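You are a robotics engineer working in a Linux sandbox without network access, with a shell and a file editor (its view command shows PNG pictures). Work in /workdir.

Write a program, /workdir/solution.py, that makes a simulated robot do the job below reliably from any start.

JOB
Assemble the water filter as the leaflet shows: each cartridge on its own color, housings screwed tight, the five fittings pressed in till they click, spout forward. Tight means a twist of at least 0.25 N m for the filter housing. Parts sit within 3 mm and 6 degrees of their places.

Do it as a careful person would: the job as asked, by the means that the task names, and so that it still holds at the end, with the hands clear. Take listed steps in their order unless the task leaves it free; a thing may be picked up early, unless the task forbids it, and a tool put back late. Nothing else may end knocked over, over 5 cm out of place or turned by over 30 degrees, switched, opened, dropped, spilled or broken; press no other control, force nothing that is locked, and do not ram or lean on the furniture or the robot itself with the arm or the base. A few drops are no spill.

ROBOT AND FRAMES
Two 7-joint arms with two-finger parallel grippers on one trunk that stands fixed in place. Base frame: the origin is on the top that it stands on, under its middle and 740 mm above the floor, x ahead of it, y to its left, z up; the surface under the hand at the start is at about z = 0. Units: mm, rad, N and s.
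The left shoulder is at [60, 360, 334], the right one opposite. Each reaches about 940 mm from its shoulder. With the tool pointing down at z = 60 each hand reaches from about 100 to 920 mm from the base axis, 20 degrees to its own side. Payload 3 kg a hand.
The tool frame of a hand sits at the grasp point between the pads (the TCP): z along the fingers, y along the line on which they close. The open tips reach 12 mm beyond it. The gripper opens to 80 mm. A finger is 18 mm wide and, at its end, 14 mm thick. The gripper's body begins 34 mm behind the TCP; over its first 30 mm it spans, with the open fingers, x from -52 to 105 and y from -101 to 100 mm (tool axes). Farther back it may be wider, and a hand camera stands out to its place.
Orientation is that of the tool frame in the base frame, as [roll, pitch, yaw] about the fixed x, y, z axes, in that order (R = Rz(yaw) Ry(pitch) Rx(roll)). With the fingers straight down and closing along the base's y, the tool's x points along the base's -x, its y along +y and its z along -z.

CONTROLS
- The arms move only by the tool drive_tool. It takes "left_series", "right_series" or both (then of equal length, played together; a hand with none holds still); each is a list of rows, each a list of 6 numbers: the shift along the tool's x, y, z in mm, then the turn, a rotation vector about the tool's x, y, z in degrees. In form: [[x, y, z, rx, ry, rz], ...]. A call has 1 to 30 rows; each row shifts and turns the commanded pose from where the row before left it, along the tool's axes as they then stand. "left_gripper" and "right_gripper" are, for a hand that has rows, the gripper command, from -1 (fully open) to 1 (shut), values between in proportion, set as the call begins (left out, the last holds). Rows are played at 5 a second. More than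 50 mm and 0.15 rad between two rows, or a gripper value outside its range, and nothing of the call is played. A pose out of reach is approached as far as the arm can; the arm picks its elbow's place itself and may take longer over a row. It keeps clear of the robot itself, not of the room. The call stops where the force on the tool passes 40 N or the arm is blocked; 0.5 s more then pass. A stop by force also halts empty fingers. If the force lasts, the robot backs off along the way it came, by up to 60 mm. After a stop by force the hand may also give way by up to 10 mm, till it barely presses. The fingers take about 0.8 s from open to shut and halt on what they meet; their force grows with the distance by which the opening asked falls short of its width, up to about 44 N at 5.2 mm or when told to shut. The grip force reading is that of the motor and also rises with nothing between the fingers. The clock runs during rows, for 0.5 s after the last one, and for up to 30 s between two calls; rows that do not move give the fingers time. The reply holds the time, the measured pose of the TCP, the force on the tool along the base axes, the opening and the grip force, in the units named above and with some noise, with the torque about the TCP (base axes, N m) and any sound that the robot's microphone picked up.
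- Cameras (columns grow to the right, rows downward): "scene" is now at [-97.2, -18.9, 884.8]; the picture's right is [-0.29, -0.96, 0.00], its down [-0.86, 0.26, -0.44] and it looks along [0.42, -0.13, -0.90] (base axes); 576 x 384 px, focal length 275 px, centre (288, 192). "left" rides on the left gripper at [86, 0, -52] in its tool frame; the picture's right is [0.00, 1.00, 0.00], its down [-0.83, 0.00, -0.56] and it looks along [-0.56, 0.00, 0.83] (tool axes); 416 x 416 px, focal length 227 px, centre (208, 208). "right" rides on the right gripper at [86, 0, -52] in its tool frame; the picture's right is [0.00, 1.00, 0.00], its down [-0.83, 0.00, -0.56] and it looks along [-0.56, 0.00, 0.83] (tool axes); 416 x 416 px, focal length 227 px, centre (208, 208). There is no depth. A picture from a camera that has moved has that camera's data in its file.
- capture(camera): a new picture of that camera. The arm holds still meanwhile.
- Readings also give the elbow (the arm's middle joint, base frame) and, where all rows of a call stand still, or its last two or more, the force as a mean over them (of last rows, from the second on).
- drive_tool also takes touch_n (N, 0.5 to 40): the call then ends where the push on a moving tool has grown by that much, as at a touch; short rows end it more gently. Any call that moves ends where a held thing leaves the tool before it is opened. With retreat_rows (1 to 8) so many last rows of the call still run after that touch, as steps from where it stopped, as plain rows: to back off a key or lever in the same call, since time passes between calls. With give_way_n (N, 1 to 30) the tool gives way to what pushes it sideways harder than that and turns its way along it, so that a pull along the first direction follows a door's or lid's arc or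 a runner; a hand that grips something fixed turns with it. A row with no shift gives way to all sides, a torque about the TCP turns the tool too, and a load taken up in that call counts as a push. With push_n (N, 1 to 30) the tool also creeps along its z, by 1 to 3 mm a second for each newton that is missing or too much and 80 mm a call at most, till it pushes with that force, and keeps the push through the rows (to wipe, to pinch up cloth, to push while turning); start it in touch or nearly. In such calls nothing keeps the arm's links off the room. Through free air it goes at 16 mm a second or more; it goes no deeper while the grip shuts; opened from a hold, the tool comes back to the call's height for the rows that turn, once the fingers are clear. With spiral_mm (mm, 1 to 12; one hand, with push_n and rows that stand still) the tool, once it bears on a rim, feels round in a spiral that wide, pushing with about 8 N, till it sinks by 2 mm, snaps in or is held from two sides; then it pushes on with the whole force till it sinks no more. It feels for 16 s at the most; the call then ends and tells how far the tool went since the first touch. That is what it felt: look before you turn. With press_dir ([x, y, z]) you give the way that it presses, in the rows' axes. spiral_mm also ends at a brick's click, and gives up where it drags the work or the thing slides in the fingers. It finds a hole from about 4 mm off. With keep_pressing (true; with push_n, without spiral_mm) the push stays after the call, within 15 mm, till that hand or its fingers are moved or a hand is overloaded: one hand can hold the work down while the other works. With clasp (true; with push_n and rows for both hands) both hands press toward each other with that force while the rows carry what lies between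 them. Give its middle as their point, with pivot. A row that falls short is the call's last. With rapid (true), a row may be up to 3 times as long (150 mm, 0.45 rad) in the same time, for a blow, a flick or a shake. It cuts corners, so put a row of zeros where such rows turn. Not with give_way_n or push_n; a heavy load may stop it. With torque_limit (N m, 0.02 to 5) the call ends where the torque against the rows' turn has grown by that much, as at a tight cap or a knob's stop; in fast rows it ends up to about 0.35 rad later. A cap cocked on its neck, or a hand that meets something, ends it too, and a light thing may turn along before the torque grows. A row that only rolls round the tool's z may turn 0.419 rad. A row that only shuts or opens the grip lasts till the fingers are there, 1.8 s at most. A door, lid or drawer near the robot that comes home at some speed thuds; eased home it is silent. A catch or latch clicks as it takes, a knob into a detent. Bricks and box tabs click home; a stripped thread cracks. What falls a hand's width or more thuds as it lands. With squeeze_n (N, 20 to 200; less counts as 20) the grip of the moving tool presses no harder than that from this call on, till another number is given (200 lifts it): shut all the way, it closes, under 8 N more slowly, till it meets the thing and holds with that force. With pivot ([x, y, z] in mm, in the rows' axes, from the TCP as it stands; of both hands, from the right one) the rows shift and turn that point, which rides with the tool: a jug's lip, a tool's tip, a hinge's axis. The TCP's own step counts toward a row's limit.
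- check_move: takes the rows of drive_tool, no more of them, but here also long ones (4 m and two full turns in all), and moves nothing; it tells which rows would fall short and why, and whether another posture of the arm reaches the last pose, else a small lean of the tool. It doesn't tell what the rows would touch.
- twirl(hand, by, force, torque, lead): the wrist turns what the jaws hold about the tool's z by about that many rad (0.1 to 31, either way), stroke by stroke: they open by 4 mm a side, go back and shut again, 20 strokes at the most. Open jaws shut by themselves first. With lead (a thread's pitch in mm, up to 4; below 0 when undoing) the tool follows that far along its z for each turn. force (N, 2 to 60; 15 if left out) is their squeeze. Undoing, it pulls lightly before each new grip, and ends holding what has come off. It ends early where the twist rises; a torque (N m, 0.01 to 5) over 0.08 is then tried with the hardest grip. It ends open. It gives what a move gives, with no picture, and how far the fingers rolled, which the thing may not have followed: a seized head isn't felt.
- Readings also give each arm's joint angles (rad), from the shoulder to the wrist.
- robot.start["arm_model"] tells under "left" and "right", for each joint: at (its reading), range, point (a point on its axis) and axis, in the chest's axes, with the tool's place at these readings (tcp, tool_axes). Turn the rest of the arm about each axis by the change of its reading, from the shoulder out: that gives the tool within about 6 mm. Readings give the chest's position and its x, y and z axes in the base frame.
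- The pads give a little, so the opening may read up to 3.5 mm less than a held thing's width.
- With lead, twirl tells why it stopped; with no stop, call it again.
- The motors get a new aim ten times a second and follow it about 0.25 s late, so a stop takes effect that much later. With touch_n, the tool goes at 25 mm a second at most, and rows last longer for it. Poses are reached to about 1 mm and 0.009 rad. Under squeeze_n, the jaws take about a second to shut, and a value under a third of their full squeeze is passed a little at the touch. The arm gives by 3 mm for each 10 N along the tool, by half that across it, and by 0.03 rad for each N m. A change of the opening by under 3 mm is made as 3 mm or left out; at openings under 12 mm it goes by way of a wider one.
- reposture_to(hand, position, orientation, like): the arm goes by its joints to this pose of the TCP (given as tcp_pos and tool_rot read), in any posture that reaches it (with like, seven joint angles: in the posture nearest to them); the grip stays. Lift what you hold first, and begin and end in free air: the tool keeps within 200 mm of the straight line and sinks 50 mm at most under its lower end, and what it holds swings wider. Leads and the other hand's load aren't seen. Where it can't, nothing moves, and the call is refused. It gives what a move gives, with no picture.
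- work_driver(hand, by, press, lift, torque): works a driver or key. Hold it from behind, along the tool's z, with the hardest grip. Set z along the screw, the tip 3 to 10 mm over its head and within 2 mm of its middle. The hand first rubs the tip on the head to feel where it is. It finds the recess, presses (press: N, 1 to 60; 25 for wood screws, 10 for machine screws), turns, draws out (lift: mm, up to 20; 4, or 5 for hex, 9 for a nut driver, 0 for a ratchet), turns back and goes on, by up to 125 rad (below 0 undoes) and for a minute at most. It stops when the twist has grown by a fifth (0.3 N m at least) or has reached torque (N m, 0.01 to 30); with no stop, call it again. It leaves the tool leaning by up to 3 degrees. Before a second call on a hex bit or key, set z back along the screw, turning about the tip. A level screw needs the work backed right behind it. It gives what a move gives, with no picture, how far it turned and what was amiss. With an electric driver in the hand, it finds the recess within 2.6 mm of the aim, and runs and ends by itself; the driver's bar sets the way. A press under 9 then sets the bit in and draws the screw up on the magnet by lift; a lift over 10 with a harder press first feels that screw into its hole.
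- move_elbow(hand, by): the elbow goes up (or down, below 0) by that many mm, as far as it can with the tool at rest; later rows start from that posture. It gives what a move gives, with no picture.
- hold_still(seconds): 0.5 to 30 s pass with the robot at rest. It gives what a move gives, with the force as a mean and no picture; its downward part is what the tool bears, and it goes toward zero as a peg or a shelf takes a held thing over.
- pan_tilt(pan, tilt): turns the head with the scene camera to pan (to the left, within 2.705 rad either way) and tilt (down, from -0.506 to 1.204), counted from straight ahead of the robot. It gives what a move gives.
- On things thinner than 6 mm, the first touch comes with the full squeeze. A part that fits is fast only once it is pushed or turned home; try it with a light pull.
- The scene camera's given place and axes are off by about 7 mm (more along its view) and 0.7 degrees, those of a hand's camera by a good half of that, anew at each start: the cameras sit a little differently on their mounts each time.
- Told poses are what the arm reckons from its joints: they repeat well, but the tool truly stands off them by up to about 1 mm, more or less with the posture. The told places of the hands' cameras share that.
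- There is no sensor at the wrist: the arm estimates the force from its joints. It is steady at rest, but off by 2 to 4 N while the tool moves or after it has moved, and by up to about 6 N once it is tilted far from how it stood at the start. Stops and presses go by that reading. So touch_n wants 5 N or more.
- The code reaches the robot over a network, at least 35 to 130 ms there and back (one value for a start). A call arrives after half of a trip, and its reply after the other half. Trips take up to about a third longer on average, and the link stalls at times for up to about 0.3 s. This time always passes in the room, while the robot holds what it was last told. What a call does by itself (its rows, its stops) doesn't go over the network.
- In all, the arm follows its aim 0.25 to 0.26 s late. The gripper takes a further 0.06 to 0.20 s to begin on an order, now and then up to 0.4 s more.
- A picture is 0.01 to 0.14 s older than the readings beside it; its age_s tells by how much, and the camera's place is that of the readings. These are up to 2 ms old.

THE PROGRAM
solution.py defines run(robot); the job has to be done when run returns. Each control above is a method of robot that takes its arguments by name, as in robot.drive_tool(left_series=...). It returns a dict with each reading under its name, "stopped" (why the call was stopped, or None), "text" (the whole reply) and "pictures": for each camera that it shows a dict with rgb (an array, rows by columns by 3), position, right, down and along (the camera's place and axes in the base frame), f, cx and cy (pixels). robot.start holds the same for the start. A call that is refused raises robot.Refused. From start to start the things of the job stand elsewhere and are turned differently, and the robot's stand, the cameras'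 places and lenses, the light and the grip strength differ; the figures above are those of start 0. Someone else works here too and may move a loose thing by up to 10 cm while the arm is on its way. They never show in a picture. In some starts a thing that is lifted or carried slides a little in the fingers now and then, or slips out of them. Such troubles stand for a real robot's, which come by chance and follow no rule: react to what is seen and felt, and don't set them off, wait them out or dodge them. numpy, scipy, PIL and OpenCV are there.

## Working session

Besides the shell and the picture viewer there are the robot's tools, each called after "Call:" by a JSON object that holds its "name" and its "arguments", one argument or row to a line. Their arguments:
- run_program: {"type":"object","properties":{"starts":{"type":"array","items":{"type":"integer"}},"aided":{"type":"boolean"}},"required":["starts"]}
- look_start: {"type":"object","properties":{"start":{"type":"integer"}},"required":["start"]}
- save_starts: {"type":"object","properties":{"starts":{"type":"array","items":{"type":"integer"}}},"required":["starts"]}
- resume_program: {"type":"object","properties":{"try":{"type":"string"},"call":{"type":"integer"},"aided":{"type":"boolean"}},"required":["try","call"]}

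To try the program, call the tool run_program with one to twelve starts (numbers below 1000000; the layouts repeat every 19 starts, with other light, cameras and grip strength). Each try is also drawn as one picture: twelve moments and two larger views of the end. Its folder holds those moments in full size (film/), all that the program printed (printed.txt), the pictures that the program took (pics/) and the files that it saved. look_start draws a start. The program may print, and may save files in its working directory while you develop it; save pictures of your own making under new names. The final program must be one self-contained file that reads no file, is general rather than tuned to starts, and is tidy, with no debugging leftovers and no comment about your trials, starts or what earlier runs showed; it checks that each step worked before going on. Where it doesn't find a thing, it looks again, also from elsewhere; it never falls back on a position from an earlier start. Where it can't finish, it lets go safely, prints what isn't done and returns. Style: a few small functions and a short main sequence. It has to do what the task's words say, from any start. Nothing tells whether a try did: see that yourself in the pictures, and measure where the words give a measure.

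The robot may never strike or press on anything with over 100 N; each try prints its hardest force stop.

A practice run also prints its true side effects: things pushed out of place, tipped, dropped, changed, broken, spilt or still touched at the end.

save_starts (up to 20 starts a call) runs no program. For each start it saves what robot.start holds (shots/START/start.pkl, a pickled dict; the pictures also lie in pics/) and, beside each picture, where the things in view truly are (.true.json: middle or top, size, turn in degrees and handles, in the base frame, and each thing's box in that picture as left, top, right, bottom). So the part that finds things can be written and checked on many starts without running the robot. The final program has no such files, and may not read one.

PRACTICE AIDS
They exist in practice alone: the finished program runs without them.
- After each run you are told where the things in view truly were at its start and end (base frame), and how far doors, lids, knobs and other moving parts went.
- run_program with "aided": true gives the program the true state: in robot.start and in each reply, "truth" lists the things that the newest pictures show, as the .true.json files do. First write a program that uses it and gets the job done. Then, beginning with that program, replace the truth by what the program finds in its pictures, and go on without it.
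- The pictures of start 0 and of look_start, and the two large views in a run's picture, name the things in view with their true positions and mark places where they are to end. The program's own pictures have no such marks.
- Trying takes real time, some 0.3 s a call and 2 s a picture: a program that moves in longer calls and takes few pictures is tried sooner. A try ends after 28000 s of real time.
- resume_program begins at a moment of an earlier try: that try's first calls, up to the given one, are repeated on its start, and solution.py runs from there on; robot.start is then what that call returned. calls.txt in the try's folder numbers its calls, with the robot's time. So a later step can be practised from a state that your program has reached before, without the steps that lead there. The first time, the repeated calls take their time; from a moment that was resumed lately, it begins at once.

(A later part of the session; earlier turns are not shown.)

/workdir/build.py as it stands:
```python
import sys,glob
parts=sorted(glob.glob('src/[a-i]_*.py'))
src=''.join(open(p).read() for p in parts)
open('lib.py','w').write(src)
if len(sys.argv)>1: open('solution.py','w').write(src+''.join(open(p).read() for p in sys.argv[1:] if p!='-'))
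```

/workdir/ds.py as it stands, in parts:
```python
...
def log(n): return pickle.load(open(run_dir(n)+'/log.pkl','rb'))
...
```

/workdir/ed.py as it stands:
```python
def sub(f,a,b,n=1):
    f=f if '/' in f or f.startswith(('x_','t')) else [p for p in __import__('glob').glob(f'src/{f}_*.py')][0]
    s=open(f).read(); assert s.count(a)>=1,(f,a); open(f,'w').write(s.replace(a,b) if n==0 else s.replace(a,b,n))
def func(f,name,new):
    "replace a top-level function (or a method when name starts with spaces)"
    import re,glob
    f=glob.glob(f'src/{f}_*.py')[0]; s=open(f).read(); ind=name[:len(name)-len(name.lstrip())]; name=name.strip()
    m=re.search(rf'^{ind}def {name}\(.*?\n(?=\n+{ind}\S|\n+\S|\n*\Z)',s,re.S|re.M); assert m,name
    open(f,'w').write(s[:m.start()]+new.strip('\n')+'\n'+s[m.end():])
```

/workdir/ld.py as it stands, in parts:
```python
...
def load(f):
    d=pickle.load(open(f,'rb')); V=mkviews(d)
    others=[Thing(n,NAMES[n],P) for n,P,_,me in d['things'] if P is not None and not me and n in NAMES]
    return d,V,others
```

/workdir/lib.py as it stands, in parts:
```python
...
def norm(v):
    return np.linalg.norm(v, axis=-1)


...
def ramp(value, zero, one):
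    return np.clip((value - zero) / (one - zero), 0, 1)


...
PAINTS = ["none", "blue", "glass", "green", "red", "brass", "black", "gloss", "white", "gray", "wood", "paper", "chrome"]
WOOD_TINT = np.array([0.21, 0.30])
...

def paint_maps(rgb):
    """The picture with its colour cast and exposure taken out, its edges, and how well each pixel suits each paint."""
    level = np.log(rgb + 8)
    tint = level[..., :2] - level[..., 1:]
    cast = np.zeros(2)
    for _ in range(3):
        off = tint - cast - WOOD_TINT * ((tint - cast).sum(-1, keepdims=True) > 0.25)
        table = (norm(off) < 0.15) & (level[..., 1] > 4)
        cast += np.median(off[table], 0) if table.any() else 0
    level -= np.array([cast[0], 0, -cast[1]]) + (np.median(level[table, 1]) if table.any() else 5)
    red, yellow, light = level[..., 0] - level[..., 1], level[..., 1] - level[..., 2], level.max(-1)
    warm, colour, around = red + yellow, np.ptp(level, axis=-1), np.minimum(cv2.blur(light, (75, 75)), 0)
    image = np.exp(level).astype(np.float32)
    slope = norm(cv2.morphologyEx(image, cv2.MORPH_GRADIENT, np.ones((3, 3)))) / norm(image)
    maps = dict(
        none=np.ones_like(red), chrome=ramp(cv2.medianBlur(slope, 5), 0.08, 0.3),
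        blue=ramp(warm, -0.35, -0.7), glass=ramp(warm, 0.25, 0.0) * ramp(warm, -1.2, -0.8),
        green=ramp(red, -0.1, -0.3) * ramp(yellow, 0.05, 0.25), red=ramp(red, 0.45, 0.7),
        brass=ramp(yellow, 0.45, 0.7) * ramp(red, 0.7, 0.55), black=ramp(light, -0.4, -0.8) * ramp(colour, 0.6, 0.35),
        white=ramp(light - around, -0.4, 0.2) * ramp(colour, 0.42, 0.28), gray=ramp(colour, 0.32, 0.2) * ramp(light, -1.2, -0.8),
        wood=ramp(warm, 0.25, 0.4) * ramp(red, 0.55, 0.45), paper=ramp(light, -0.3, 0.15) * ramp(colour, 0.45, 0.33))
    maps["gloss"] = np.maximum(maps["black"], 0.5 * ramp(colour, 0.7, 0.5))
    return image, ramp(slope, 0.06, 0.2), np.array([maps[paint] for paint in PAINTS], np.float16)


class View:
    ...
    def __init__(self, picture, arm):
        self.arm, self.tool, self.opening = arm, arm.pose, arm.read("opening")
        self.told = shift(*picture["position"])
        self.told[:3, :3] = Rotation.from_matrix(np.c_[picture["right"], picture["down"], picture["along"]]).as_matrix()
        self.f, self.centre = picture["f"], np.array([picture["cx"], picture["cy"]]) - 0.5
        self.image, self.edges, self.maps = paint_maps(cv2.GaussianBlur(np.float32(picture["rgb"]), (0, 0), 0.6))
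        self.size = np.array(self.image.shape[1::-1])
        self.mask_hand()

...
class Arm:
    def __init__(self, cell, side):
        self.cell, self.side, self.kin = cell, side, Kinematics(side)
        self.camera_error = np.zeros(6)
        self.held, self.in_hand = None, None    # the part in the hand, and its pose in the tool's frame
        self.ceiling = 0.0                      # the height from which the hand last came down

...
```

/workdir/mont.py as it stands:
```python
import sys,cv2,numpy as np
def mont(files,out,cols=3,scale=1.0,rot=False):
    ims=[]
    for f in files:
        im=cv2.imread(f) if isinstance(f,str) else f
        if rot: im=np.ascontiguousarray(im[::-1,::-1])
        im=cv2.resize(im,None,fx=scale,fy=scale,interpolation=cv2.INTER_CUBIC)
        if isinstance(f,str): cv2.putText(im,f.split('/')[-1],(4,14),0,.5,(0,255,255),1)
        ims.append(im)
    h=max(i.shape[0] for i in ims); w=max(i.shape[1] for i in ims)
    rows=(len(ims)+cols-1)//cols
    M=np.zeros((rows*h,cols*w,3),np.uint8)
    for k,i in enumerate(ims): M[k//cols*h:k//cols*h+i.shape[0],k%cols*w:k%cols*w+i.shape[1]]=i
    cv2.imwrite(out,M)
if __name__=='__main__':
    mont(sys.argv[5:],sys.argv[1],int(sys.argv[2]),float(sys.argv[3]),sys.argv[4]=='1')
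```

```bash
cd /workdir; cat x_debug.py x_res.py x_e1.py; cat ds.py ld.py; cat par.sh; cat tp.py
```

```text
# ================================================================ development harness
import sys, time, pickle, traceback
np.set_printoptions(precision=1, suppress=True, linewidth=200)
class Spy:
    def __init__(s, robot): s.r=robot; s.start=robot.start; s.Refused=robot.Refused; s.n=0; s.truth=robot.start.get('truth') or []; s.t=0; s.last=robot.start; s.log=[]
    def __getattr__(s, name):
        def f(**k):
            s.n+=1; h=k.get('hand') or ('left' if 'left_series' in k else 'right')
            if name=='reposture_to':
                c=CELL[0]; a=c.arms[h=='right']
                e=dict(n=s.n,side=h,q=a.q,other=a.other.q,goal=np.array(k['like']),op=float(a.read('opening')),hand=a.outline(),held=a.held and a.held.name,things=[(t.name,t.pose) for t in c.things if t is not a.held],got=None); s.log.append(e)
            try: r=getattr(s.r,name)(**k)
            except s.Refused as x: print('  #%d %s REFUSED %s'%(s.n,name,str(x)[:100])); s.n-=1; raise
            if name=='reposture_to': e['got']=np.array(r[h+'_joint angles']); e['dt']=r['time']-s.t
            if r.get('truth'): s.truth=r['truth']
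            if name=='capture': s.pic=r['pictures'][k['camera']]; return r
            s.t=r.get('time',s.t); s.last=r
            extra=' '.join(l for l in r['text'].split('\n') if l and not l.startswith(('left','right','time','chest','head','stops so')))
            for a,b in (('; the commanded pose now lies on the row\'s line, as far along as the tool got',''),('; the commanded pose is now the measured one',''),('the force on the tool changed by as much as was asked','touch'),(' (right hand)',''),(' (left hand)',''),('it sank and bears again, or is held from two sides','sank/held'),('tool went since the first touch','went')): extra=extra.replace(a,b)
            if extra or 'push_n' in k or VERBOSE[0] and name!='reposture_to': print('  #%d t%.0f %s%s'%(s.n,s.t,name[:5],k.get('push_n','')),h[0],np.array(r[h+'_tcp_pos']),'F',np.array(r[h+'_ft_force']).round(),'op',r[h+'_opening'],extra[:200])
            return r
        return f
VERBOSE=[0]; SPY=[]; CELL=[]
_ci=Cell.__init__
def _cell(s,r): _ci(s,r); CELL.append(s)
Cell.__init__=_cell
def true_of(thing, pose=None):
    pose=thing.pose if pose is None else pose
    c=[t for t in SPY[0].truth if t['name']==thing.name or thing.name in t['name']]
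    if pose is None: return ''
    m=apply(pose,thing.model.middle[None])[0]; s='at %s lean %.0f'%(m.round(),lean(pose)/DEG)+('' if thing.model.round else ' hd %.0f'%(heading(pose)/DEG))
    if not c: return s
    t=min(c,key=lambda t:norm(m-t['centre']))
    return s+' err %s tilt %s'%(m-t['centre'],t['tilt'])+('' if thing.model.round else ' yaw %.0f'%(t['yaw']+90))
_View=View.__init__
def _init(s,picture,arm): _View(s,picture,arm); s.rgb=picture['rgb']; s.n=SPY[0].n; s.pic=picture
View.__init__=_init
def snap(view,items,tag):
    k=2; im=cv2.resize(view.rgb[...,::-1],None,fx=k,fy=k,interpolation=cv2.INTER_CUBIC)
    for m,T in items:
        if T is None: continue
        l=outline(m,T[None],view); uv=view.project(apply(inv(view.camera)@T,l.points[0]))[l.weight[0]>0]
        for p in (uv+.5)*k-.5: cv2.circle(im,tuple(int(x) for x in np.clip(p,-9999,9999)*8),8,(255,0,255),-1,cv2.LINE_AA,3)
    im=np.ascontiguousarray(im[::-1,::-1]); cv2.putText(im,tag,(5,60),0,.9,(0,255,255),2); cv2.imwrite(f'v{view.n:04d}.jpg',im,[1,80])
def state(cell,thing): return [(t.name,t.pose,(getattr(t,'done',0),getattr(t,'fast',0)),t is thing) for t in cell.all]
def dump(name,cell,thing,views,**k):
    pickle.dump(dict(name=thing.name,pose=thing.pose,things=state(cell,thing),truth=SPY[0].truth,qs=[a.q for a in cell.arms],
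        views=[(v.pic,v.arm.side,v.tool,v.opening) for v in views],ce=[a.camera_error for a in cell.arms],**k),open(f'{name}{SPY[0].n:04d}.pkl','wb'))
_best=best_place
def best_place(cell,thing,views,extent=None):
    t=time.process_time(); s,P=_best(cell,thing,views,extent)
    print(' #%d %s %s %.2f'%(SPY[0].n,'see' if len(views)<6 else 'survey',thing.name,s),true_of(thing,P) if P is not None and len(views)!=6 else '' if P is None else '%s lean %.0f'%(apply(P,thing.model.middle[None])[0].round(),lean(P)/DEG),extent if extent and len(views)<6 else '')
    if len(views)<6 or thing is cell.base:
        dump('b',cell,thing,views,extent=extent,result=P)
        for v in views: snap(v,[(thing.model,P)],thing.name)
    return s,P
_refit=refit; ITEMS={}
def refit(cell,thing,views,play,*a,**k):
    view=views[0]; s,P=_refit(cell,thing,views,play,*a,**k); d=difference(thing.pose,P); held=view.arm.held is thing
    print(' #%d %s %s %.2f>%.2f by %s %.1fdeg;'%(SPY[0].n,'held' if held else 'refit',thing.name,*s,(apply(P,thing.model.middle[None])[0]-thing.middle()),norm(d[3:])/DEG),true_of(thing,P))
    if len(views)>1: return s,P
    ITEMS.setdefault(view.n,[]).append((thing.model,P)); snap(view,ITEMS[view.n],thing.name); dump('h' if held else 'r',cell,thing,[view],result=P)
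    return s,P
_move=move
def move(cell,o,a,b,stop):
    G=a.grip.frame
    print('#%d t%.0f MOVE %s: %s tilt %.0f w%.0f/%.0f cost %.1f,%.1f,%.1f rise %.0f,%.0f -> %s %s lean %.0f'%(SPY[0].n,SPY[0].t,o.name,a.arm.side,np.arccos(-G[2,2])/DEG*np.sign(G[2,0]+1e-6),
        a.grip.width,a.grip.play,a.grip.cost,a.cost,b.cost,a.rise,b.rise,stop.fixture and stop.fixture.name,stop.pose[:3,3].round(),lean(stop.pose)/DEG))
    return _move(cell,o,a,b,stop)
_next=next_move
def next_move(cell,part):
    dump('p',cell,part,[],tried=part.tried); t=time.process_time()
    try: return _next(cell,part)
    finally:
        if time.process_time()-t>15: print('  slow plan %.0f'%(time.process_time()-t))
_ref=refasten
def refasten(cell,part): print('#%d t%.0f REFASTEN %s fast %s'%(SPY[0].n,SPY[0].t,part.name,part.fast)); return _ref(cell,part)
_lower=lower
def lower(arm,goal,*a):
    r=_lower(arm,goal,*a)
    if arm.held: print('  #%d lowered %.1f'%(SPY[0].n,r),(arm.pose[:2,3]-goal[:2,3]))
    return r
_route=Arm.route
def route(s,goal):
    try: return _route(s,goal)
    except Setback: pickle.dump(dict(side=s.side,q=s.q,other=s.other.q,goal=goal,hand=s.outline(),things=[(t.name,t.pose) for t in s.cell.things if t is not s.held]),open('noway%04d.pkl'%SPY[0].n,'wb')); raise
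Arm.route=route
def _sbi(s,*a):
    Exception.__init__(s,*a)
    if 'no way of gripping it was' not in a[0] and not isinstance(s,Refusal): print('  #%d SETBACK'%SPY[0].n,a[0][:120])
Setback.__init__=_sbi
_run=run
def run(robot):
    real=sys.stdout; sys.stdout=open('out.txt','w',buffering=1); SPY.append(Spy(robot)); t=time.time()
    try: _run(SPY[0])
    except Exception: traceback.print_exc(file=sys.stdout); print('CRASH',file=real)
    pickle.dump(SPY[0].log,open('moves.pkl','wb'))
    print('END t%.0f real %.0f cpu %.0f'%(SPY[0].t,time.time()-t,time.process_time())); sys.stdout=real
    L=open('out.txt').read().split('\n'); print(L[-2],'setbacks',sum('SETBACK' in l for l in L),L[-3])


# ================================================================ resume helpers
def restore(path):
    """A cell with the things of a dump."""
    d=pickle.load(open(path,'rb')); cell=Cell(SPY[0]); steps=leaflet_steps(); parts=sum(steps,[])
    cell.all+=[Thing('unseen things',POLE),cell.base,cell.peg_board,Thing('rib board',RIB_BOARD),Thing('leaflet',LEAFLET)]+parts
    me=None
    for t,(n,P,(done,fast),it) in zip(cell.all,d['things']):
        assert t.name==n,(t.name,n); t.pose=P; t.fast=bool(fast); t.done=bool(done)
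        if it: me=t
    for a,c in zip(cell.arms,d['ce']): a.camera_error=c
    if d.get('result') is not None and '/b' in path: me.pose=squared(me.model,d['result'])
    if 'left_tcp_pos' not in cell.reply: cell.call('hold_still',seconds=0.5)
    return cell,steps,me
def shot(arm,tag):
    v=arm.capture(); snap(v,[],tag)
def _run(robot):
    VERBOSE[0]=1
    cell,steps,part=restore('/workdir/runs/017_start19/b0212.pkl')
    for part,along in ((steps[0][2],False),):
        VERBOSE[0]=0; locate(cell,part); VERBOSE[0]=1
        up=part.pose[:3,2]; print('up',up*100)
        grip=Grip(shift(z=18)@DOWN,50,2,0,True); seat=cell.seat(part)
        yaw=np.arctan2(up[1],up[0])+(np.pi/2 if along else 0)
        part.kind.symmetries=turn('z',circle(2))
        seat=shift(*seat[:3,3])@turn('z',yaw)
        hold=min(filter(None,[find_hold(a,part,grip,seat) for a in cell.arms]),key=lambda h:h.cost); arm=hold.arm
        print('closing',hold.tool[:3,1]*100)
        arm.grip(52); tool=sighted(cell,cell.base,hover(hold),(30,30,0,0,0,0.03))@hold.tool
        print('left',lower(arm,raised(tool,-2),20)); shot(arm,'touch'); push(arm,20); shot(arm,'pushed'); lift(arm)
    part=steps[0][0]; part.kind.symmetries=turn('z',circle(24)); grip=Grip(shift(z=12.6)@DOWN,59,9,0,True)
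    hold=min(filter(None,[find_hold(a,part,grip,part.pose) for a in cell.arms]),key=lambda h:h.cost); arm=hold.arm
    arm.grip(68); tool=sighted(cell,cell.base,hover(hold),(30,30,0,0,0,0.03))@hold.tool
    lower(arm,raised(tool,-2),20)
    for o in (57,0):
        arm.grip(o); print(arm.read('grasp_force')); shot(arm,'grip %d'%o)
    arm.rows([[0,0,-5,0,0,0]]*8); shot(arm,'up'); print(arm.read('grasp_force'))
import pickle,glob,numpy as np,cv2
from mont import mont
def run_dir(n): return [d for d in sorted(glob.glob(f'runs/00[89]_start{n}')+glob.glob(f'runs/010_start{n}'))][-1]
def log(n): return pickle.load(open(run_dir(n)+'/log.pkl','rb'))
def truths(L):
    out=[]
    for e in L:
        for t in e['truth'] or []:
            if 'size' in t and not any(o['name']==t['name'] and np.linalg.norm(np.array(o['centre'])-t['centre'])<8 for o in out): out.append(t)
    return out
def pr(p,X):
    d=(np.asarray(X,float)-p['position'])@np.c_[p['right'],p['down'],p['along']]; return d[...,:2]/d[...,2:]*p['f']+[p['cx']-.5,p['cy']-.5]
def crop(im,uv,r,size,flip=True):
    M=np.array([[size/2/r,0,size/2-uv[0]*size/2/r],[0,size/2/r,size/2-uv[1]*size/2/r]])
    o=cv2.warpAffine(im,M,(size,size),flags=cv2.INTER_CUBIC); return np.ascontiguousarray(o[::-1,::-1] if flip else o)
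import lib
from lib import *
np.set_printoptions(precision=2,suppress=True,linewidth=200)
class A:
    def __init__(s,side): s.side=side; s.camera_error=np.zeros(6)
    def read(s,k): return s.op
def views(L):
    arms={k:A(k) for k in('left','right')}; V=[]
    for e in L:
        if e['cam']=='scene': continue
        a=arms[e['cam']]; a.pose=e['pose'][a.side]; a.op=e['op'][a.side]; v=View(e['pic'],a); v.tag=e['tag']; v.rgb=e['pic']['rgb']; v.truth=e.get('truth'); V.append(v)
    return V,list(arms.values())
def draw(v,items,k=3,r=None,size=None,centre=None,tr=0):
    im=cv2.resize(v.rgb[...,::-1],None,fx=k,fy=k,interpolation=cv2.INTER_CUBIC)
    for m,T in items:
        l=outline(m,T[None],v); uv=v.project(apply(inv(v.camera)@T,l.points[0]))[l.weight[0]>0]
        for p in (uv+.5)*k-.5: cv2.circle(im,tuple(int(x) for x in np.clip(p,-9999,9999)*8),8,(255,0,255),-1,cv2.LINE_AA,3)
        if tr:
            for p in (trace(m,T,v,tr,())[2]+.5)*k-.5: cv2.circle(im,tuple(int(x) for x in p*8),6,(0,255,255),-1,cv2.LINE_AA,3)
    if r:
        c=apply(inv(v.camera),np.array([centre],float)); return crop(im,(v.project(c)[0]+.5)*k,r*k*v.f/c[0,2],size)
    return np.ascontiguousarray(im[::-1,::-1])

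ITEMS=[('filter base',BASE),('gray peg board',PEG_BOARD),('gray rib board',RIB_BOARD),('water filter leaflet',LEAFLET)]+[('filter housing',HOUSING)]*3+[('mineral cartridge',CARTRIDGES['green']),('carbon cartridge',CARTRIDGES['black']),('sediment cartridge',CARTRIDGES['white'])]+[('seal ring',RING)]*3+[('pressure gauge',GAUGE),('flush stopper',STOPPER),('inlet elbow',ELBOW),('tap knob',KNOB),('filter spout',SPOUT)]
def err(t,T):
    c=[x for x in T if x['name']==t.name]; m=t.middle()
    if not c: return None,None,None
    x=min(c,key=lambda x:norm(m-x['centre'])); return m-x['centre'],lean(t.pose)/DEG-x['tilt'],x
def loadfit(n):
    L=log(n); V,arms=views(L); f,ce=pickle.load(open(f'v/fit{n}.pkl','rb'))
    for a,c in zip(arms,ce): a.camera_error=c
    for v in V: v.mask_hand()
    M=dict(ITEMS); M.update(pole=POLE,ped=PEDESTAL)
    return L,truths(L),V,arms,[Thing(k,M[k],P) for k,P in f]
"load dumps of the harness"
from ds import *
import fake
NAMES={'seal ring':RING,'filter housing':HOUSING,'sediment cartridge':CARTRIDGES['white'],'carbon cartridge':CARTRIDGES['black'],'mineral cartridge':CARTRIDGES['green'],'inlet elbow':ELBOW,'pressure gauge':GAUGE,'flush stopper':STOPPER,'tap knob':KNOB,'filter spout':SPOUT,'filter base':BASE,'peg board':PEG_BOARD,'rib board':RIB_BOARD,'leaflet':LEAFLET,'pole':POLE,'pedestal':PEDESTAL}
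def mkviews(d):
    arms={k:A(k) for k in('left','right')}; V=[]
    for a,c in zip(arms.values(),d['ce']): a.camera_error=c
    for pic,side,tool,op in d['views']:
        a=arms[side]; a.pose=tool; a.op=op; v=View(pic,a); v.rgb=pic['rgb']; V.append(v)
    return V
def load(f):
    d=pickle.load(open(f,'rb')); V=mkviews(d)
    others=[Thing(n,NAMES[n],P) for n,P,_,me in d['things'] if P is not None and not me and n in NAMES]
    return d,V,others
# par.sh "cmd" : runs cmd on all layouts with two processes
export OMP_NUM_THREADS=1
$1 0 2 4 6 8 10 12 14 16 18 > v/o1 2>&1 &
$1 1 3 5 7 9 11 13 15 17 > v/o2 2>&1; wait; cat v/o1 v/o2 | sort -n -s
"offline planner test on fitted poses"
from ds import *
import sys,time,fake
def parts():
    P=[Part('seal ring',RING_KIND,shift(*at,BASE_TOP)) for at in NECKS.values()]
    P+=[Part(n+' cartridge',CARTRIDGE_KINDS[p],shift(*NECKS[p],BASE_TOP)) for n,p in(('sediment','white'),('carbon','black'),('mineral','green'))]
    P+=[Part('filter housing',HOUSING_KIND,shift(*at,44.5)) for at in NECKS.values()]
    for n,k,p,a in(('inlet elbow',ELBOW_KIND,'blue',90),('pressure gauge',GAUGE_KIND,'brass',0),('flush stopper',STOPPER_KIND,'red',0),('tap knob',KNOB_KIND,'black',0),('filter spout',SPOUT_KIND,'white',0)):
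        P.append(Part(n,k,shift(*PORTS[p],PORT_TOP-STEM)@turn('z',a*DEG)))
    return P
def level(m,P):
    return P@turn('z',np.arctan2(P[2,1],P[2,0])) if m.round and lean(P)>.1 else P
def setup(n):
    f,ce=pickle.load(open(f'v/fit{n}.pkl','rb')); cell=Cell(fake.Fake(lib,n)); P=parts(); M=dict(ITEMS); T=truths(log(n))
    for k,pose in f[3:]:
        p=next((p for p in P if p.name==k and p.pose is None),None)
        if p:
            p.pose=pose; d,dl,x=err(p,T)
            if p.model is RING: pose=shift(*pose[:2,3],18)
            else:
                if x['tilt']==0: pose=np.eye(4) if p.model.round else turn('z',heading(pose))
                if x['tilt']==180: pose=turn('x',np.pi)
                pose=shift(*(x['centre']-apply(pose,p.model.middle[None])[0]))@pose
                low=apply(pose,p.model.points); fl=floor_under(low[:,:2],cell.things)
                if p.model is not SPOUT: pose=shift(z=np.clip((fl-low[:,2]).max(),0,2))@pose
            if p.model is SPOUT: pose=cell.peg_holes()[0]
            p.pose=level(p.model,pose); cell.all.append(p)
        elif k=='filter base': cell.base.pose=pose; cell.all.append(cell.base)
        elif 'peg' in k: cell.peg_board.pose=pose; cell.all.append(cell.peg_board)
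        else: cell.all.append(Thing(k,M[k],pose))
    return cell,P
def why(arm,part,grip,pose):
    cell, hand = arm.cell, hand_balls(grip.width + grip.play)
    tools = pose @ part.kind.symmetries @ grip.frame
    tools = tools[(lean(tools) > 95 * DEG) & (move_balls(tools, hand) @ (0, 0, 1, -1) > 0.5).all(-1)]
    if not len(tools): return '-'
    balls = move_balls(shift(z=np.array([0, 6, 20, 45])[:, None]) @ tools, hand)
    room = cell.distance(balls, [part]).min((0,2)); own=part.model.distance(pose, balls).min((0, 2))
    if room.max()<.3:
        b=balls[:,room.argmax()]; t=min((t for t in cell.things if t is not part),key=lambda t:t.model.distance(t.pose,b).min()); return f'{t.name.split()[-1]}{room.max():.0f}'
    if own[room>.3].max()<.3: return 'own%.0f'%own.max()
    q=np.vstack([arm.kin.postures(t,.09) for t in tools[(room>.3)&(own>.3)]])
    if not len(q): return 'ik'
    r=arm.room(q,hand[:1],skip=[part])[0]
    if r.max()<10: return 'link%.0f'%r.max()
    h=find_hold(arm,part,grip,pose)
    return 'OK%.1f'%h.cost if h else 'rise'
def table(cell,p,pose):
    for arm in cell.arms: print(' ',p.name,np.round(pose[:3,3]),np.round(pose[:3,2],1),arm.side,' '.join(f"{np.arccos(-g.frame[2,2])/DEG:.0f}/{g.width:.0f}:{w}" for g in p.kind.grips if g.play>5 and (w:=why(arm,p,g,pose))!='-'))
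for n in map(int,sys.argv[1:] if __name__=='__main__' else []):
    cell,P=setup(n); out=''; t0=time.time()
    def go(p,clear=None):
        global out
        t=time.time(); o=p; p,(a,b,stop)=(p,clear) if clear else next_move(cell,p); out+='{spo}'*(o is not p); G=a.grip.frame; last=stop.fixture is cell.base
        out+=f"{a.arm.side[0]}{np.arccos(-G[2,2])/DEG:.0f}"+('!' if a.grip.cost>=2 else '')+(f"({a.cost:.0f},{b.cost:.0f})" if max(a.cost,b.cost)>2.5 else '')+('' if last else '>H>' if stop.fixture else f'>{lean(b.tool@inv(G))/DEG:.0f}>')+('' if time.time()-t<5 else f'[{time.time()-t:.0f}s]')
        arm=a.arm; cell.robot.op[arm.side]=a.grip.width+a.grip.play; cell.reply=cell.robot.rep()
        for tag,h in(('toA',a),('toB',b),('park',None)):
            t=time.time()
            try: arm.travel(h.q if h else PARKED)
            except Setback:
                out+=' NOWAY-'+tag+' '; pickle.dump(dict(side=arm.side,q=arm.q,other=arm.other.q,goal=h.q if h else PARKED,hand=arm.outline(),things=[(t.name,t.pose) for t in cell.things if t is not arm.held]),open(f'v/noway{n}_{len(out)}.pkl','wb'))
                cell.robot.q[arm.side]=h.q if h else PARKED; cell.reply=cell.robot.rep()
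            if time.time()-t>4: out+='[route %.0fs]'%(time.time()-t)
            if h is a: arm.carry(p,inv(G))
            elif h is b: arm.held=None; p.pose=b.tool@inv(G)
        p.pose=b.tool@inv(G); p.pose=level(p.model,p.pose if stop.fixture else at_rest(p.model,p.pose,cell.things)); p.done=p.fast=last
    lib.locate=lambda c,p:None; lib.move=lambda c,p,*m:(globals().__setitem__('out',out+' ASIDE '+p.name[-7:]+':'),go(p,m))
    for group in (P[:3],P[3:6],P[6:9],P[9:13],P[13:]):
        k=P.index(group[-1])+1
        if 3<k<14: free_hemmed_in(cell,P[:k],{6:P[6:9],9:P[9:13],13:P[13:]}[k])
        for rnd in range(3):
            for p in group:
                if p.done: continue
                out+=' '+p.name.split()[-1][:3]+':'
                try:
                    for i in range(6):
                        if not p.done: go(p)
                except Setback:
                    out+='X'
        for p in group:
            if not p.done: out+=' FAIL'
            p.pose=cell.seat(p); p.done=p.fast=True
    print(n,'%.0fs'%(time.time()-t0),out,flush=True)
```

```bash
cd /workdir; export OMP_NUM_THREADS=1; python3 build.py; ls shots | tr '\n' ' '; ls shots/100 shots/100/pics; cat > tcast.py <<'E'
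from ds import *
import glob
from PIL import Image
def casts(rgb,c0):
    rgb=cv2.GaussianBlur(np.float32(rgb),(0,0),.6)
    level=np.log(rgb+8); tint=level[...,:2]-level[...,1:]; cast=np.array(c0,float)
    for _ in range(3):
        off = tint - cast - WOOD_TINT * ((tint - cast).sum(-1, keepdims=True) > 0.25)
        table = (norm(off) < 0.15) & (level[..., 1] > 4)
        cast += np.median(off[table], 0) if table.any() else 0
    return cast,table.mean()
def palm(rgb):
    level=np.log(np.float32(rgb[-28:])+8); return np.median((level[...,:2]-level[...,1:]).reshape(-1,2),0)
for n in range(100,140):
  for s in('left','right'):
    rgb=np.array(Image.open(f'shots/{n}/pics/000_{s}.png').convert('RGB'))
    p=palm(rgb); a,fa=casts(rgb,(0,0)); b,fb=casts(rgb,p-.04)
    print(n,s[0],'palm',p,'from0',a,'%.2f'%fa,'frompalm',b,'%.2f'%fb,'d',b-p,'***' if norm(a-b)>.03 else '')
E
python3 tcast.py
```

```text
0 1 10 100 101 102 103 104 105 106 107 108 109 11 110 111 112 113 114 115 116 117 118 119 12 120 121 122 123 124 125 126 127 128 129 13 130 131 132 133 134 135 136 137 138 139 14 15 16 17 18 2 3 4 5 6 7 8 9 shots/100:
pics
start.pkl

shots/100/pics:
000_left.json
000_left.png
000_left.true.json
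000_right.json
000_right.png
000_right.true.json
000_scene.json
000_scene.png
000_scene.true.json
100 l palm [0.17 0.15] from0 [0.09 0.07] 0.82 frompalm [0.09 0.07] 0.82 d [-0.09 -0.07] 
100 r palm [0.11 0.09] from0 [0.1  0.11] 0.82 frompalm [0.1  0.11] 0.81 d [-0.01  0.02] 
101 l palm [0.15 0.19] from0 [0.04 0.09] 0.81 frompalm [0.04 0.09] 0.81 d [-0.11 -0.1 ] 
101 r palm [0.15 0.2 ] from0 [0.01 0.03] 0.72 frompalm [0.08 0.13] 0.68 d [-0.07 -0.07] ***
102 l palm [0.08 0.09] from0 [-0.    0.05] 0.79 frompalm [-0.    0.05] 0.79 d [-0.08 -0.04] 
102 r palm [0.   0.03] from0 [-0.03  0.  ] 0.83 frompalm [-0.03  0.  ] 0.83 d [-0.03 -0.03] 
103 l palm [0.18 0.14] from0 [0.09 0.08] 0.83 frompalm [0.09 0.08] 0.82 d [-0.09 -0.06] 
103 r palm [0.14 0.15] from0 [0.1  0.11] 0.84 frompalm [0.1  0.11] 0.84 d [-0.04 -0.03] 
104 l palm [0.08 0.05] from0 [ 0.01 -0.04] 0.82 frompalm [ 0.01 -0.04] 0.82 d [-0.07 -0.09] 
104 r palm [0.1  0.05] from0 [ 0.05 -0.01] 0.77 frompalm [ 0.05 -0.01] 0.77 d [-0.06 -0.05] 
105 l palm [0.15 0.17] from0 [0.11 0.13] 0.85 frompalm [0.11 0.13] 0.85 d [-0.04 -0.04] 
105 r palm [0.19 0.22] from0 [-0.02 -0.04] 0.65 frompalm [0.17 0.24] 0.59 d [-0.02  0.01] ***
106 l palm [0.14 0.13] from0 [0.08 0.06] 0.87 frompalm [0.08 0.08] 0.87 d [-0.06 -0.06] 
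106 r palm [0.08 0.13] from0 [-0.06 -0.05] 0.74 frompalm [-0.05 -0.03] 0.73 d [-0.13 -0.16] 
107 l palm [0.15 0.15] from0 [0.04 0.08] 0.78 frompalm [0.04 0.08] 0.78 d [-0.11 -0.07] 
107 r palm [0.12 0.17] from0 [-0.02  0.01] 0.77 frompalm [0.05 0.1 ] 0.62 d [-0.07 -0.07] ***
108 l palm [0.08 0.02] from0 [0.05 0.03] 0.87 frompalm [0.05 0.03] 0.87 d [-0.04  0.01] 
108 r palm [0.08 0.07] from0 [0.03 0.01] 0.80 frompalm [0.03 0.01] 0.80 d [-0.06 -0.06] 
109 l palm [0.08 0.12] from0 [0.06 0.11] 0.87 frompalm [0.06 0.11] 0.87 d [-0.03 -0.01] 
109 r palm [0.08 0.07] from0 [0.03 0.04] 0.77 frompalm [0.04 0.04] 0.74 d [-0.04 -0.03] 
110 l palm [0.1  0.14] from0 [0.08 0.12] 0.80 frompalm [0.08 0.12] 0.76 d [-0.02 -0.02] 
110 r palm [0.09 0.11] from0 [-0.01 -0.05] 0.70 frompalm [ 0.01 -0.03] 0.75 d [-0.09 -0.14] 
111 l palm [0.08 0.05] from0 [0.07 0.05] 0.87 frompalm [0.07 0.05] 0.87 d [-0.   -0.01] 
111 r palm [0.12 0.04] from0 [-0.   -0.09] 0.77 frompalm [ 0.   -0.09] 0.78 d [-0.12 -0.12] 
112 l palm [0.11 0.1 ] from0 [0.02 0.02] 0.82 frompalm [0.02 0.02] 0.82 d [-0.09 -0.08] 
112 r palm [0.1  0.06] from0 [-0.01 -0.06] 0.75 frompalm [-0.01 -0.05] 0.77 d [-0.1  -0.11] 
113 l palm [0.15 0.18] from0 [0.08 0.13] 0.86 frompalm [0.08 0.13] 0.86 d [-0.07 -0.04] 
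113 r palm [0.1  0.17] from0 [0.06 0.14] 0.80 frompalm [0.06 0.14] 0.79 d [-0.04 -0.03] 
114 l palm [0.11 0.03] from0 [0.11 0.05] 0.86 frompalm [0.11 0.05] 0.86 d [-0.01  0.02] 
114 r palm [0.07 0.03] from0 [ 0.02 -0.05] 0.79 frompalm [ 0.02 -0.05] 0.79 d [-0.05 -0.08] 
115 l palm [0.13 0.08] from0 [ 0.02 -0.01] 0.82 frompalm [ 0.02 -0.01] 0.82 d [-0.1  -0.09] 
115 r palm [0.05 0.  ] from0 [0.05 0.01] 0.64 frompalm [ 0.02 -0.03] 0.73 d [-0.03 -0.03] ***
116 l palm [0.12 0.07] from0 [0.09 0.05] 0.88 frompalm [0.09 0.05] 0.88 d [-0.03 -0.02] 
116 r palm [0. 0.] from0 [0. 0.] 0.71 frompalm [0. 0.] 0.71 d [0. 0.] 
117 l palm [0.08 0.19] from0 [0.06 0.11] 0.84 frompalm [0.07 0.11] 0.84 d [-0.02 -0.09] 
117 r palm [0.1 0.1] from0 [-0.01 -0.02] 0.55 frompalm [0.1  0.14] 0.67 d [0.   0.03] ***
118 l palm [0.18 0.1 ] from0 [0.08 0.02] 0.82 frompalm [0.08 0.02] 0.81 d [-0.1  -0.07] 
118 r palm [0.14 0.12] from0 [ 0.01 -0.05] 0.70 frompalm [0.12 0.1 ] 0.67 d [-0.02 -0.03] ***
119 l palm [0.1  0.03] from0 [0.08 0.03] 0.82 frompalm [0.08 0.03] 0.82 d [-0.02 -0.  ] 
119 r palm [0.13 0.1 ] from0 [0.09 0.05] 0.76 frompalm [0.1  0.09] 0.71 d [-0.03 -0.02] ***
120 l palm [0.1  0.07] from0 [0.07 0.07] 0.83 frompalm [0.07 0.07] 0.83 d [-0.03 -0.  ] 
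120 r palm [0.13 0.13] from0 [ 0.01 -0.  ] 0.60 frompalm [0.1  0.12] 0.64 d [-0.03 -0.  ] ***
121 l palm [0.15 0.2 ] from0 [0.07 0.09] 0.79 frompalm [0.07 0.09] 0.80 d [-0.08 -0.11] 
121 r palm [0.06 0.09] from0 [-0.    0.04] 0.72 frompalm [0.01 0.05] 0.73 d [-0.05 -0.04] 
122 l palm [0.17 0.17] from0 [0.09 0.1 ] 0.79 frompalm [0.09 0.1 ] 0.80 d [-0.08 -0.07] 
122 r palm [0.16 0.15] from0 [-0.02 -0.07] 0.75 frompalm [0.14 0.15] 0.68 d [-0.02 -0.01] ***
123 l palm [0.11 0.15] from0 [0.07 0.11] 0.83 frompalm [0.07 0.11] 0.83 d [-0.05 -0.04] 
123 r palm [0.12 0.17] from0 [0.08 0.12] 0.80 frompalm [0.08 0.12] 0.79 d [-0.04 -0.05] 
124 l palm [0.18 0.17] from0 [0.09 0.13] 0.81 frompalm [0.1  0.13] 0.80 d [-0.08 -0.04] 
124 r palm [0.1  0.12] from0 [0.08 0.1 ] 0.78 frompalm [0.08 0.1 ] 0.78 d [-0.01 -0.02] 
125 l palm [0.12 0.22] from0 [0.09 0.13] 0.84 frompalm [0.1  0.13] 0.84 d [-0.03 -0.09] 
125 r palm [0.03 0.15] from0 [-0.06 -0.05] 0.77 frompalm [-0.05 -0.04] 0.80 d [-0.09 -0.19] 
126 l palm [0.13 0.1 ] from0 [0.07 0.04] 0.87 frompalm [0.07 0.04] 0.87 d [-0.06 -0.06] 
126 r palm [0.1  0.02] from0 [0.1  0.05] 0.78 frompalm [0.1  0.06] 0.78 d [-0.    0.04] 
127 l palm [0.17 0.2 ] from0 [0.07 0.12] 0.79 frompalm [0.07 0.12] 0.79 d [-0.1  -0.08] 
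127 r palm [0.15 0.15] from0 [ 0.01 -0.02] 0.64 frompalm [0.13 0.15] 0.66 d [-0.02  0.  ] ***
128 l palm [0.08 0.04] from0 [0.05 0.04] 0.86 frompalm [0.05 0.04] 0.86 d [-0.03 -0.  ] 
128 r palm [0.09 0.1 ] from0 [ 0.   -0.01] 0.77 frompalm [0.02 0.02] 0.77 d [-0.07 -0.08] ***
129 l palm [0.11 0.09] from0 [0.1 0.1] 0.78 frompalm [0.11 0.11] 0.78 d [-0.01  0.02] 
129 r palm [0.11 0.07] from0 [-0.02 -0.07] 0.73 frompalm [-0.01 -0.06] 0.72 d [-0.12 -0.13] 
130 l palm [0.13 0.14] from0 [0.07 0.11] 0.83 frompalm [0.07 0.11] 0.83 d [-0.06 -0.03] 
130 r palm [0.1 0.1] from0 [0.   0.02] 0.75 frompalm [0.01 0.03] 0.77 d [-0.1  -0.08] 
131 l palm [0.16 0.14] from0 [0.12 0.09] 0.83 frompalm [0.12 0.09] 0.80 d [-0.05 -0.04] 
131 r palm [0.07 0.08] from0 [-0.01 -0.03] 0.78 frompalm [-0.01 -0.03] 0.79 d [-0.08 -0.11] 
132 l palm [0.17 0.17] from0 [0.03 0.03] 0.85 frompalm [0.03 0.03] 0.85 d [-0.14 -0.14] 
132 r palm [0.1  0.05] from0 [0.05 0.02] 0.82 frompalm [0.05 0.03] 0.81 d [-0.05 -0.03] 
133 l palm [0.13 0.15] from0 [0.08 0.11] 0.82 frompalm [0.08 0.12] 0.80 d [-0.05 -0.02] 
133 r palm [0.05 0.04] from0 [-0.03 -0.05] 0.74 frompalm [-0.03 -0.05] 0.74 d [-0.09 -0.09] 
134 l palm [0.1  0.03] from0 [0.07 0.02] 0.84 frompalm [0.07 0.02] 0.84 d [-0.02 -0.01] 
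134 r palm [0.08 0.01] from0 [ 0.03 -0.03] 0.73 frompalm [ 0.03 -0.04] 0.73 d [-0.05 -0.05] 
135 l palm [0.13 0.14] from0 [0.06 0.08] 0.83 frompalm [0.06 0.08] 0.83 d [-0.07 -0.06] 
135 r palm [0.09 0.14] from0 [0.08 0.06] 0.80 frompalm [0.08 0.06] 0.80 d [-0.01 -0.08] 
136 l palm [0.04 0.04] from0 [0.01 0.02] 0.83 frompalm [0.01 0.02] 0.83 d [-0.03 -0.01] 
136 r palm [0.12 0.1 ] from0 [0.03 0.  ] 0.58 frompalm [0.12 0.12] 0.68 d [0.   0.02] ***
137 l palm [0.19 0.18] from0 [0.12 0.1 ] 0.82 frompalm [0.12 0.1 ] 0.84 d [-0.07 -0.08] 
137 r palm [0.07 0.05] from0 [ 0.   -0.01] 0.73 frompalm [ 0.01 -0.01] 0.74 d [-0.07 -0.06] 
138 l palm [0.07 0.11] from0 [0.06 0.02] 0.78 frompalm [0.06 0.02] 0.78 d [-0.01 -0.09] 
138 r palm [0.07 0.04] from0 [ 0.01 -0.02] 0.80 frompalm [ 0.01 -0.02] 0.80 d [-0.06 -0.07] 
139 l palm [0.09 0.14] from0 [-0.03  0.01] 0.79 frompalm [-0.03  0.01] 0.79 d [-0.13 -0.13] 
139 r palm [0.01 0.04] from0 [0.   0.04] 0.68 frompalm [-0.    0.03] 0.70 d [-0.01 -0.01] 
```

```bash
cd /workdir; export OMP_NUM_THREADS=1; cat > e8.py <<'E'
from ed import *
func('d','paint_maps','''
def balanced(rgb, casts):
    """A picture's log colours without its colour cast and exposure, judged by what is grey or wooden in it.

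    casts holds the camera's earlier casts and gets this one; the first guess comes from the palm at the picture's lower end.
    """
    level = np.log(cv2.GaussianBlur(np.float32(rgb), (0, 0), 0.6) + 8)
    tint = level[..., :2] - level[..., 1:]
    cast = np.median(casts, 0) if casts else np.median(tint[-28:], (0, 1)) - 0.05
    for _ in range(3):
        off = tint - cast - WOOD_TINT * ((tint - cast).sum(-1, keepdims=True) > 0.25)
        table = (norm(off) < 0.15) & (level[..., 1] > 4)
        cast += np.median(off[table], 0) if table.any() else 0
    casts.append(cast)
    return level - np.float32([cast[0], 0, -cast[1]]) - (np.median(level[table, 1]) if table.any() else 5)


def paint_maps(level):
    """From a picture's log colours: the picture, its edges, and how well each pixel suits each paint."""
    red, yellow, light = level[..., 0] - level[..., 1], level[..., 1] - level[..., 2], level.max(-1)
    warm, colour, around = red + yellow, np.ptp(level, axis=-1), np.minimum(cv2.blur(light, (75, 75)), 0)
    image = np.exp(level)
    slope = norm(cv2.morphologyEx(image, cv2.MORPH_GRADIENT, np.ones((3, 3)))) / norm(image)
    maps = dict(
        none=np.ones_like(red), chrome=ramp(cv2.medianBlur(slope, 5), 0.08, 0.3),
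        blue=ramp(warm, -0.35, -0.7), glass=ramp(warm, 0.25, 0.0) * ramp(warm, -1.2, -0.8),
        green=ramp(red, -0.1, -0.3) * ramp(yellow, 0.05, 0.25), red=ramp(red, 0.45, 0.7),
        brass=ramp(yellow, 0.45, 0.7) * ramp(red, 0.7, 0.55), black=ramp(light, -0.4, -0.8) * ramp(colour, 0.6, 0.35),
        white=ramp(light - around, -0.4, 0.2) * ramp(colour, 0.42, 0.28), gray=ramp(colour, 0.32, 0.2) * ramp(light, -1.2, -0.8),
        wood=ramp(warm, 0.25, 0.4) * ramp(red, 0.55, 0.45), paper=ramp(light, -0.3, 0.15) * ramp(colour, 0.45, 0.33))
    maps["gloss"] = np.maximum(maps["black"], 0.5 * ramp(colour, 0.7, 0.5))
    return image, ramp(slope, 0.06, 0.2), np.array([maps[paint] for paint in PAINTS], np.float16)
''')
sub('d','paint_maps(cv2.GaussianBlur(np.float32(picture["rgb"]), (0, 0), 0.6))','paint_maps(balanced(picture["rgb"], arm.casts))')
sub('e','self.camera_error = np.zeros(6)\n','self.camera_error, self.casts = np.zeros(6), []\n')
sub('./ds.py','s.camera_error=np.zeros(6)','s.camera_error=np.zeros(6); s.casts=[]')
sub('./ld.py',"""    for pic,side,tool,op in d['views']:""","""    for a,c in zip(arms.values(),d.get('casts') or ([np.zeros(2)],[np.zeros(2)])): a.casts=list(c)
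    for pic,side,tool,op in d['views']:""")
sub('x_debug.py',"ce=[a.camera_error for a in cell.arms],","ce=[a.camera_error for a in cell.arms],casts=[[np.median(a.casts,0)] if a.casts else [] for a in cell.arms],")
sub('x_res.py',"    for a,c in zip(cell.arms,d['ce']): a.camera_error=c\n","    for a,c in zip(cell.arms,d['ce']): a.camera_error=c\n    for a,c in zip(cell.arms,d.get('casts',())): a.casts=list(c)*5\n")
E
python3 e8.py; python3 build.py; cat > tcast2.py <<'E'
from ld import *
import glob
for r in sorted(glob.glob('runs/01[4-7]_start*')):
    fs=sorted(glob.glob(r+'/b*.pkl'))
    if not fs: continue
    casts={'left':[],'right':[]}; seen=set()
    for f in fs[:40]:
        d=pickle.load(open(f,'rb'))
        for pic,side,tool,op in d['views']:
            k=pic['rgb'].sum()
            if k in seen: continue
            seen.add(k); balanced(pic['rgb'],casts[side])
    print(r,*[f'{s[0]} n{len(c)} first {c[0]} med {np.median(c,0)} maxdev {np.abs(c-np.median(c,0)).max(0)} |' for s,c in casts.items()])
E
python3 tcast2.py; python3 - <<'E'
import json,glob,numpy as np
mx={}
for n in range(19):
    for f in glob.glob(f'shots/{n}/pics/*.true.json'):
        d=json.load(open(f)); d=d if isinstance(d,list) else d.get('things',d)
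        for t in d:
            c=t.get('centre') or t.get('middle') or t.get('top')
            if c: mx.setdefault(t['name'],[]).append(c)
for k,v in mx.items(): v=np.array(v); print(k,v.min(0),v.max(0))
E
```

```text
runs/017_start19 l n51 first [0.06 0.06] med [0.06 0.06] maxdev [0.04 0.03] | r n59 first [0.04 0.05] med [0.03 0.04] maxdev [0.03 0.05] |
runs/017_start20 l n50 first [-0.08 -0.01] med [-0.09 -0.04] maxdev [0.07 0.07] | r n61 first [-0.01  0.01] med [-0.02 -0.01] maxdev [0.06 0.06] |
runs/017_start23 l n55 first [ 0.03 -0.02] med [ 0.02 -0.02] maxdev [0.06 0.06] | r n66 first [ 0.07 -0.01] med [ 0.05 -0.03] maxdev [0.06 0.06] |
runs/017_start26 l n61 first [0.07 0.06] med [0.06 0.06] maxdev [0.04 0.03] | r n71 first [0.03 0.04] med [0.02 0.01] maxdev [0.06 0.08] |
runs/017_start27 l n44 first [0.09 0.05] med [0.08 0.05] maxdev [0.04 0.06] | r n67 first [0.03 0.02] med [0.02 0.02] maxdev [0.05 0.06] |
runs/017_start30 l n61 first [0.07 0.11] med [0.06 0.09] maxdev [0.06 0.07] | r n57 first [0.07 0.08] med [0.05 0.05] maxdev [0.05 0.06] |
runs/017_start34 l n47 first [0.08 0.07] med [0.08 0.06] maxdev [0.08 0.09] | r n68 first [0.11 0.08] med [0.09 0.05] maxdev [0.06 0.06] |
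runs/017_start36 l n3 first [0.13 0.19] med [0.13 0.18] maxdev [0.01 0.01] | r n3 first [0.13 0.17] med [0.12 0.17] maxdev [0.   0.02] |
seal ring [174.  49.  21.] [260. 536.  21.]
sediment cartridge [260. 148.  18.] [490. 504.  49.]
carbon cartridge [ 333. -185.   18.] [503. 335.  49.]
mineral cartridge [306. 132.  18.] [464. 635.  49.]
filter housing [ 371. -599.   29.] [534. 173.  63.]
inlet elbow [ 135. -566.    9.] [287. -51.  19.]
tap knob [ 309. -660.   16.] [580. -94.  26.]
filter spout [ 244. -540.   74.] [ 300. -236.   74.]
water filter leaflet [ 595. -150.  133.] [645. 224. 133.]
gray peg board [ 305. -455.   13.] [ 360. -154.   13.]
filter base [ 255. -150.   32.] [305. 150.  32.]
pressure gauge [ 147. -448.   13.] [299. -17.  28.]
flush stopper [ 132. -438.    9.] [334.  18.  20.]
gray rib board [310. 142.   9.] [352. 502.   9.]
red t-shirt [ 852. -388.   22.] [ 852. -188.   22.]
folded blue t-shirt [884. 175.  10.] [885. 184.  31.]
```

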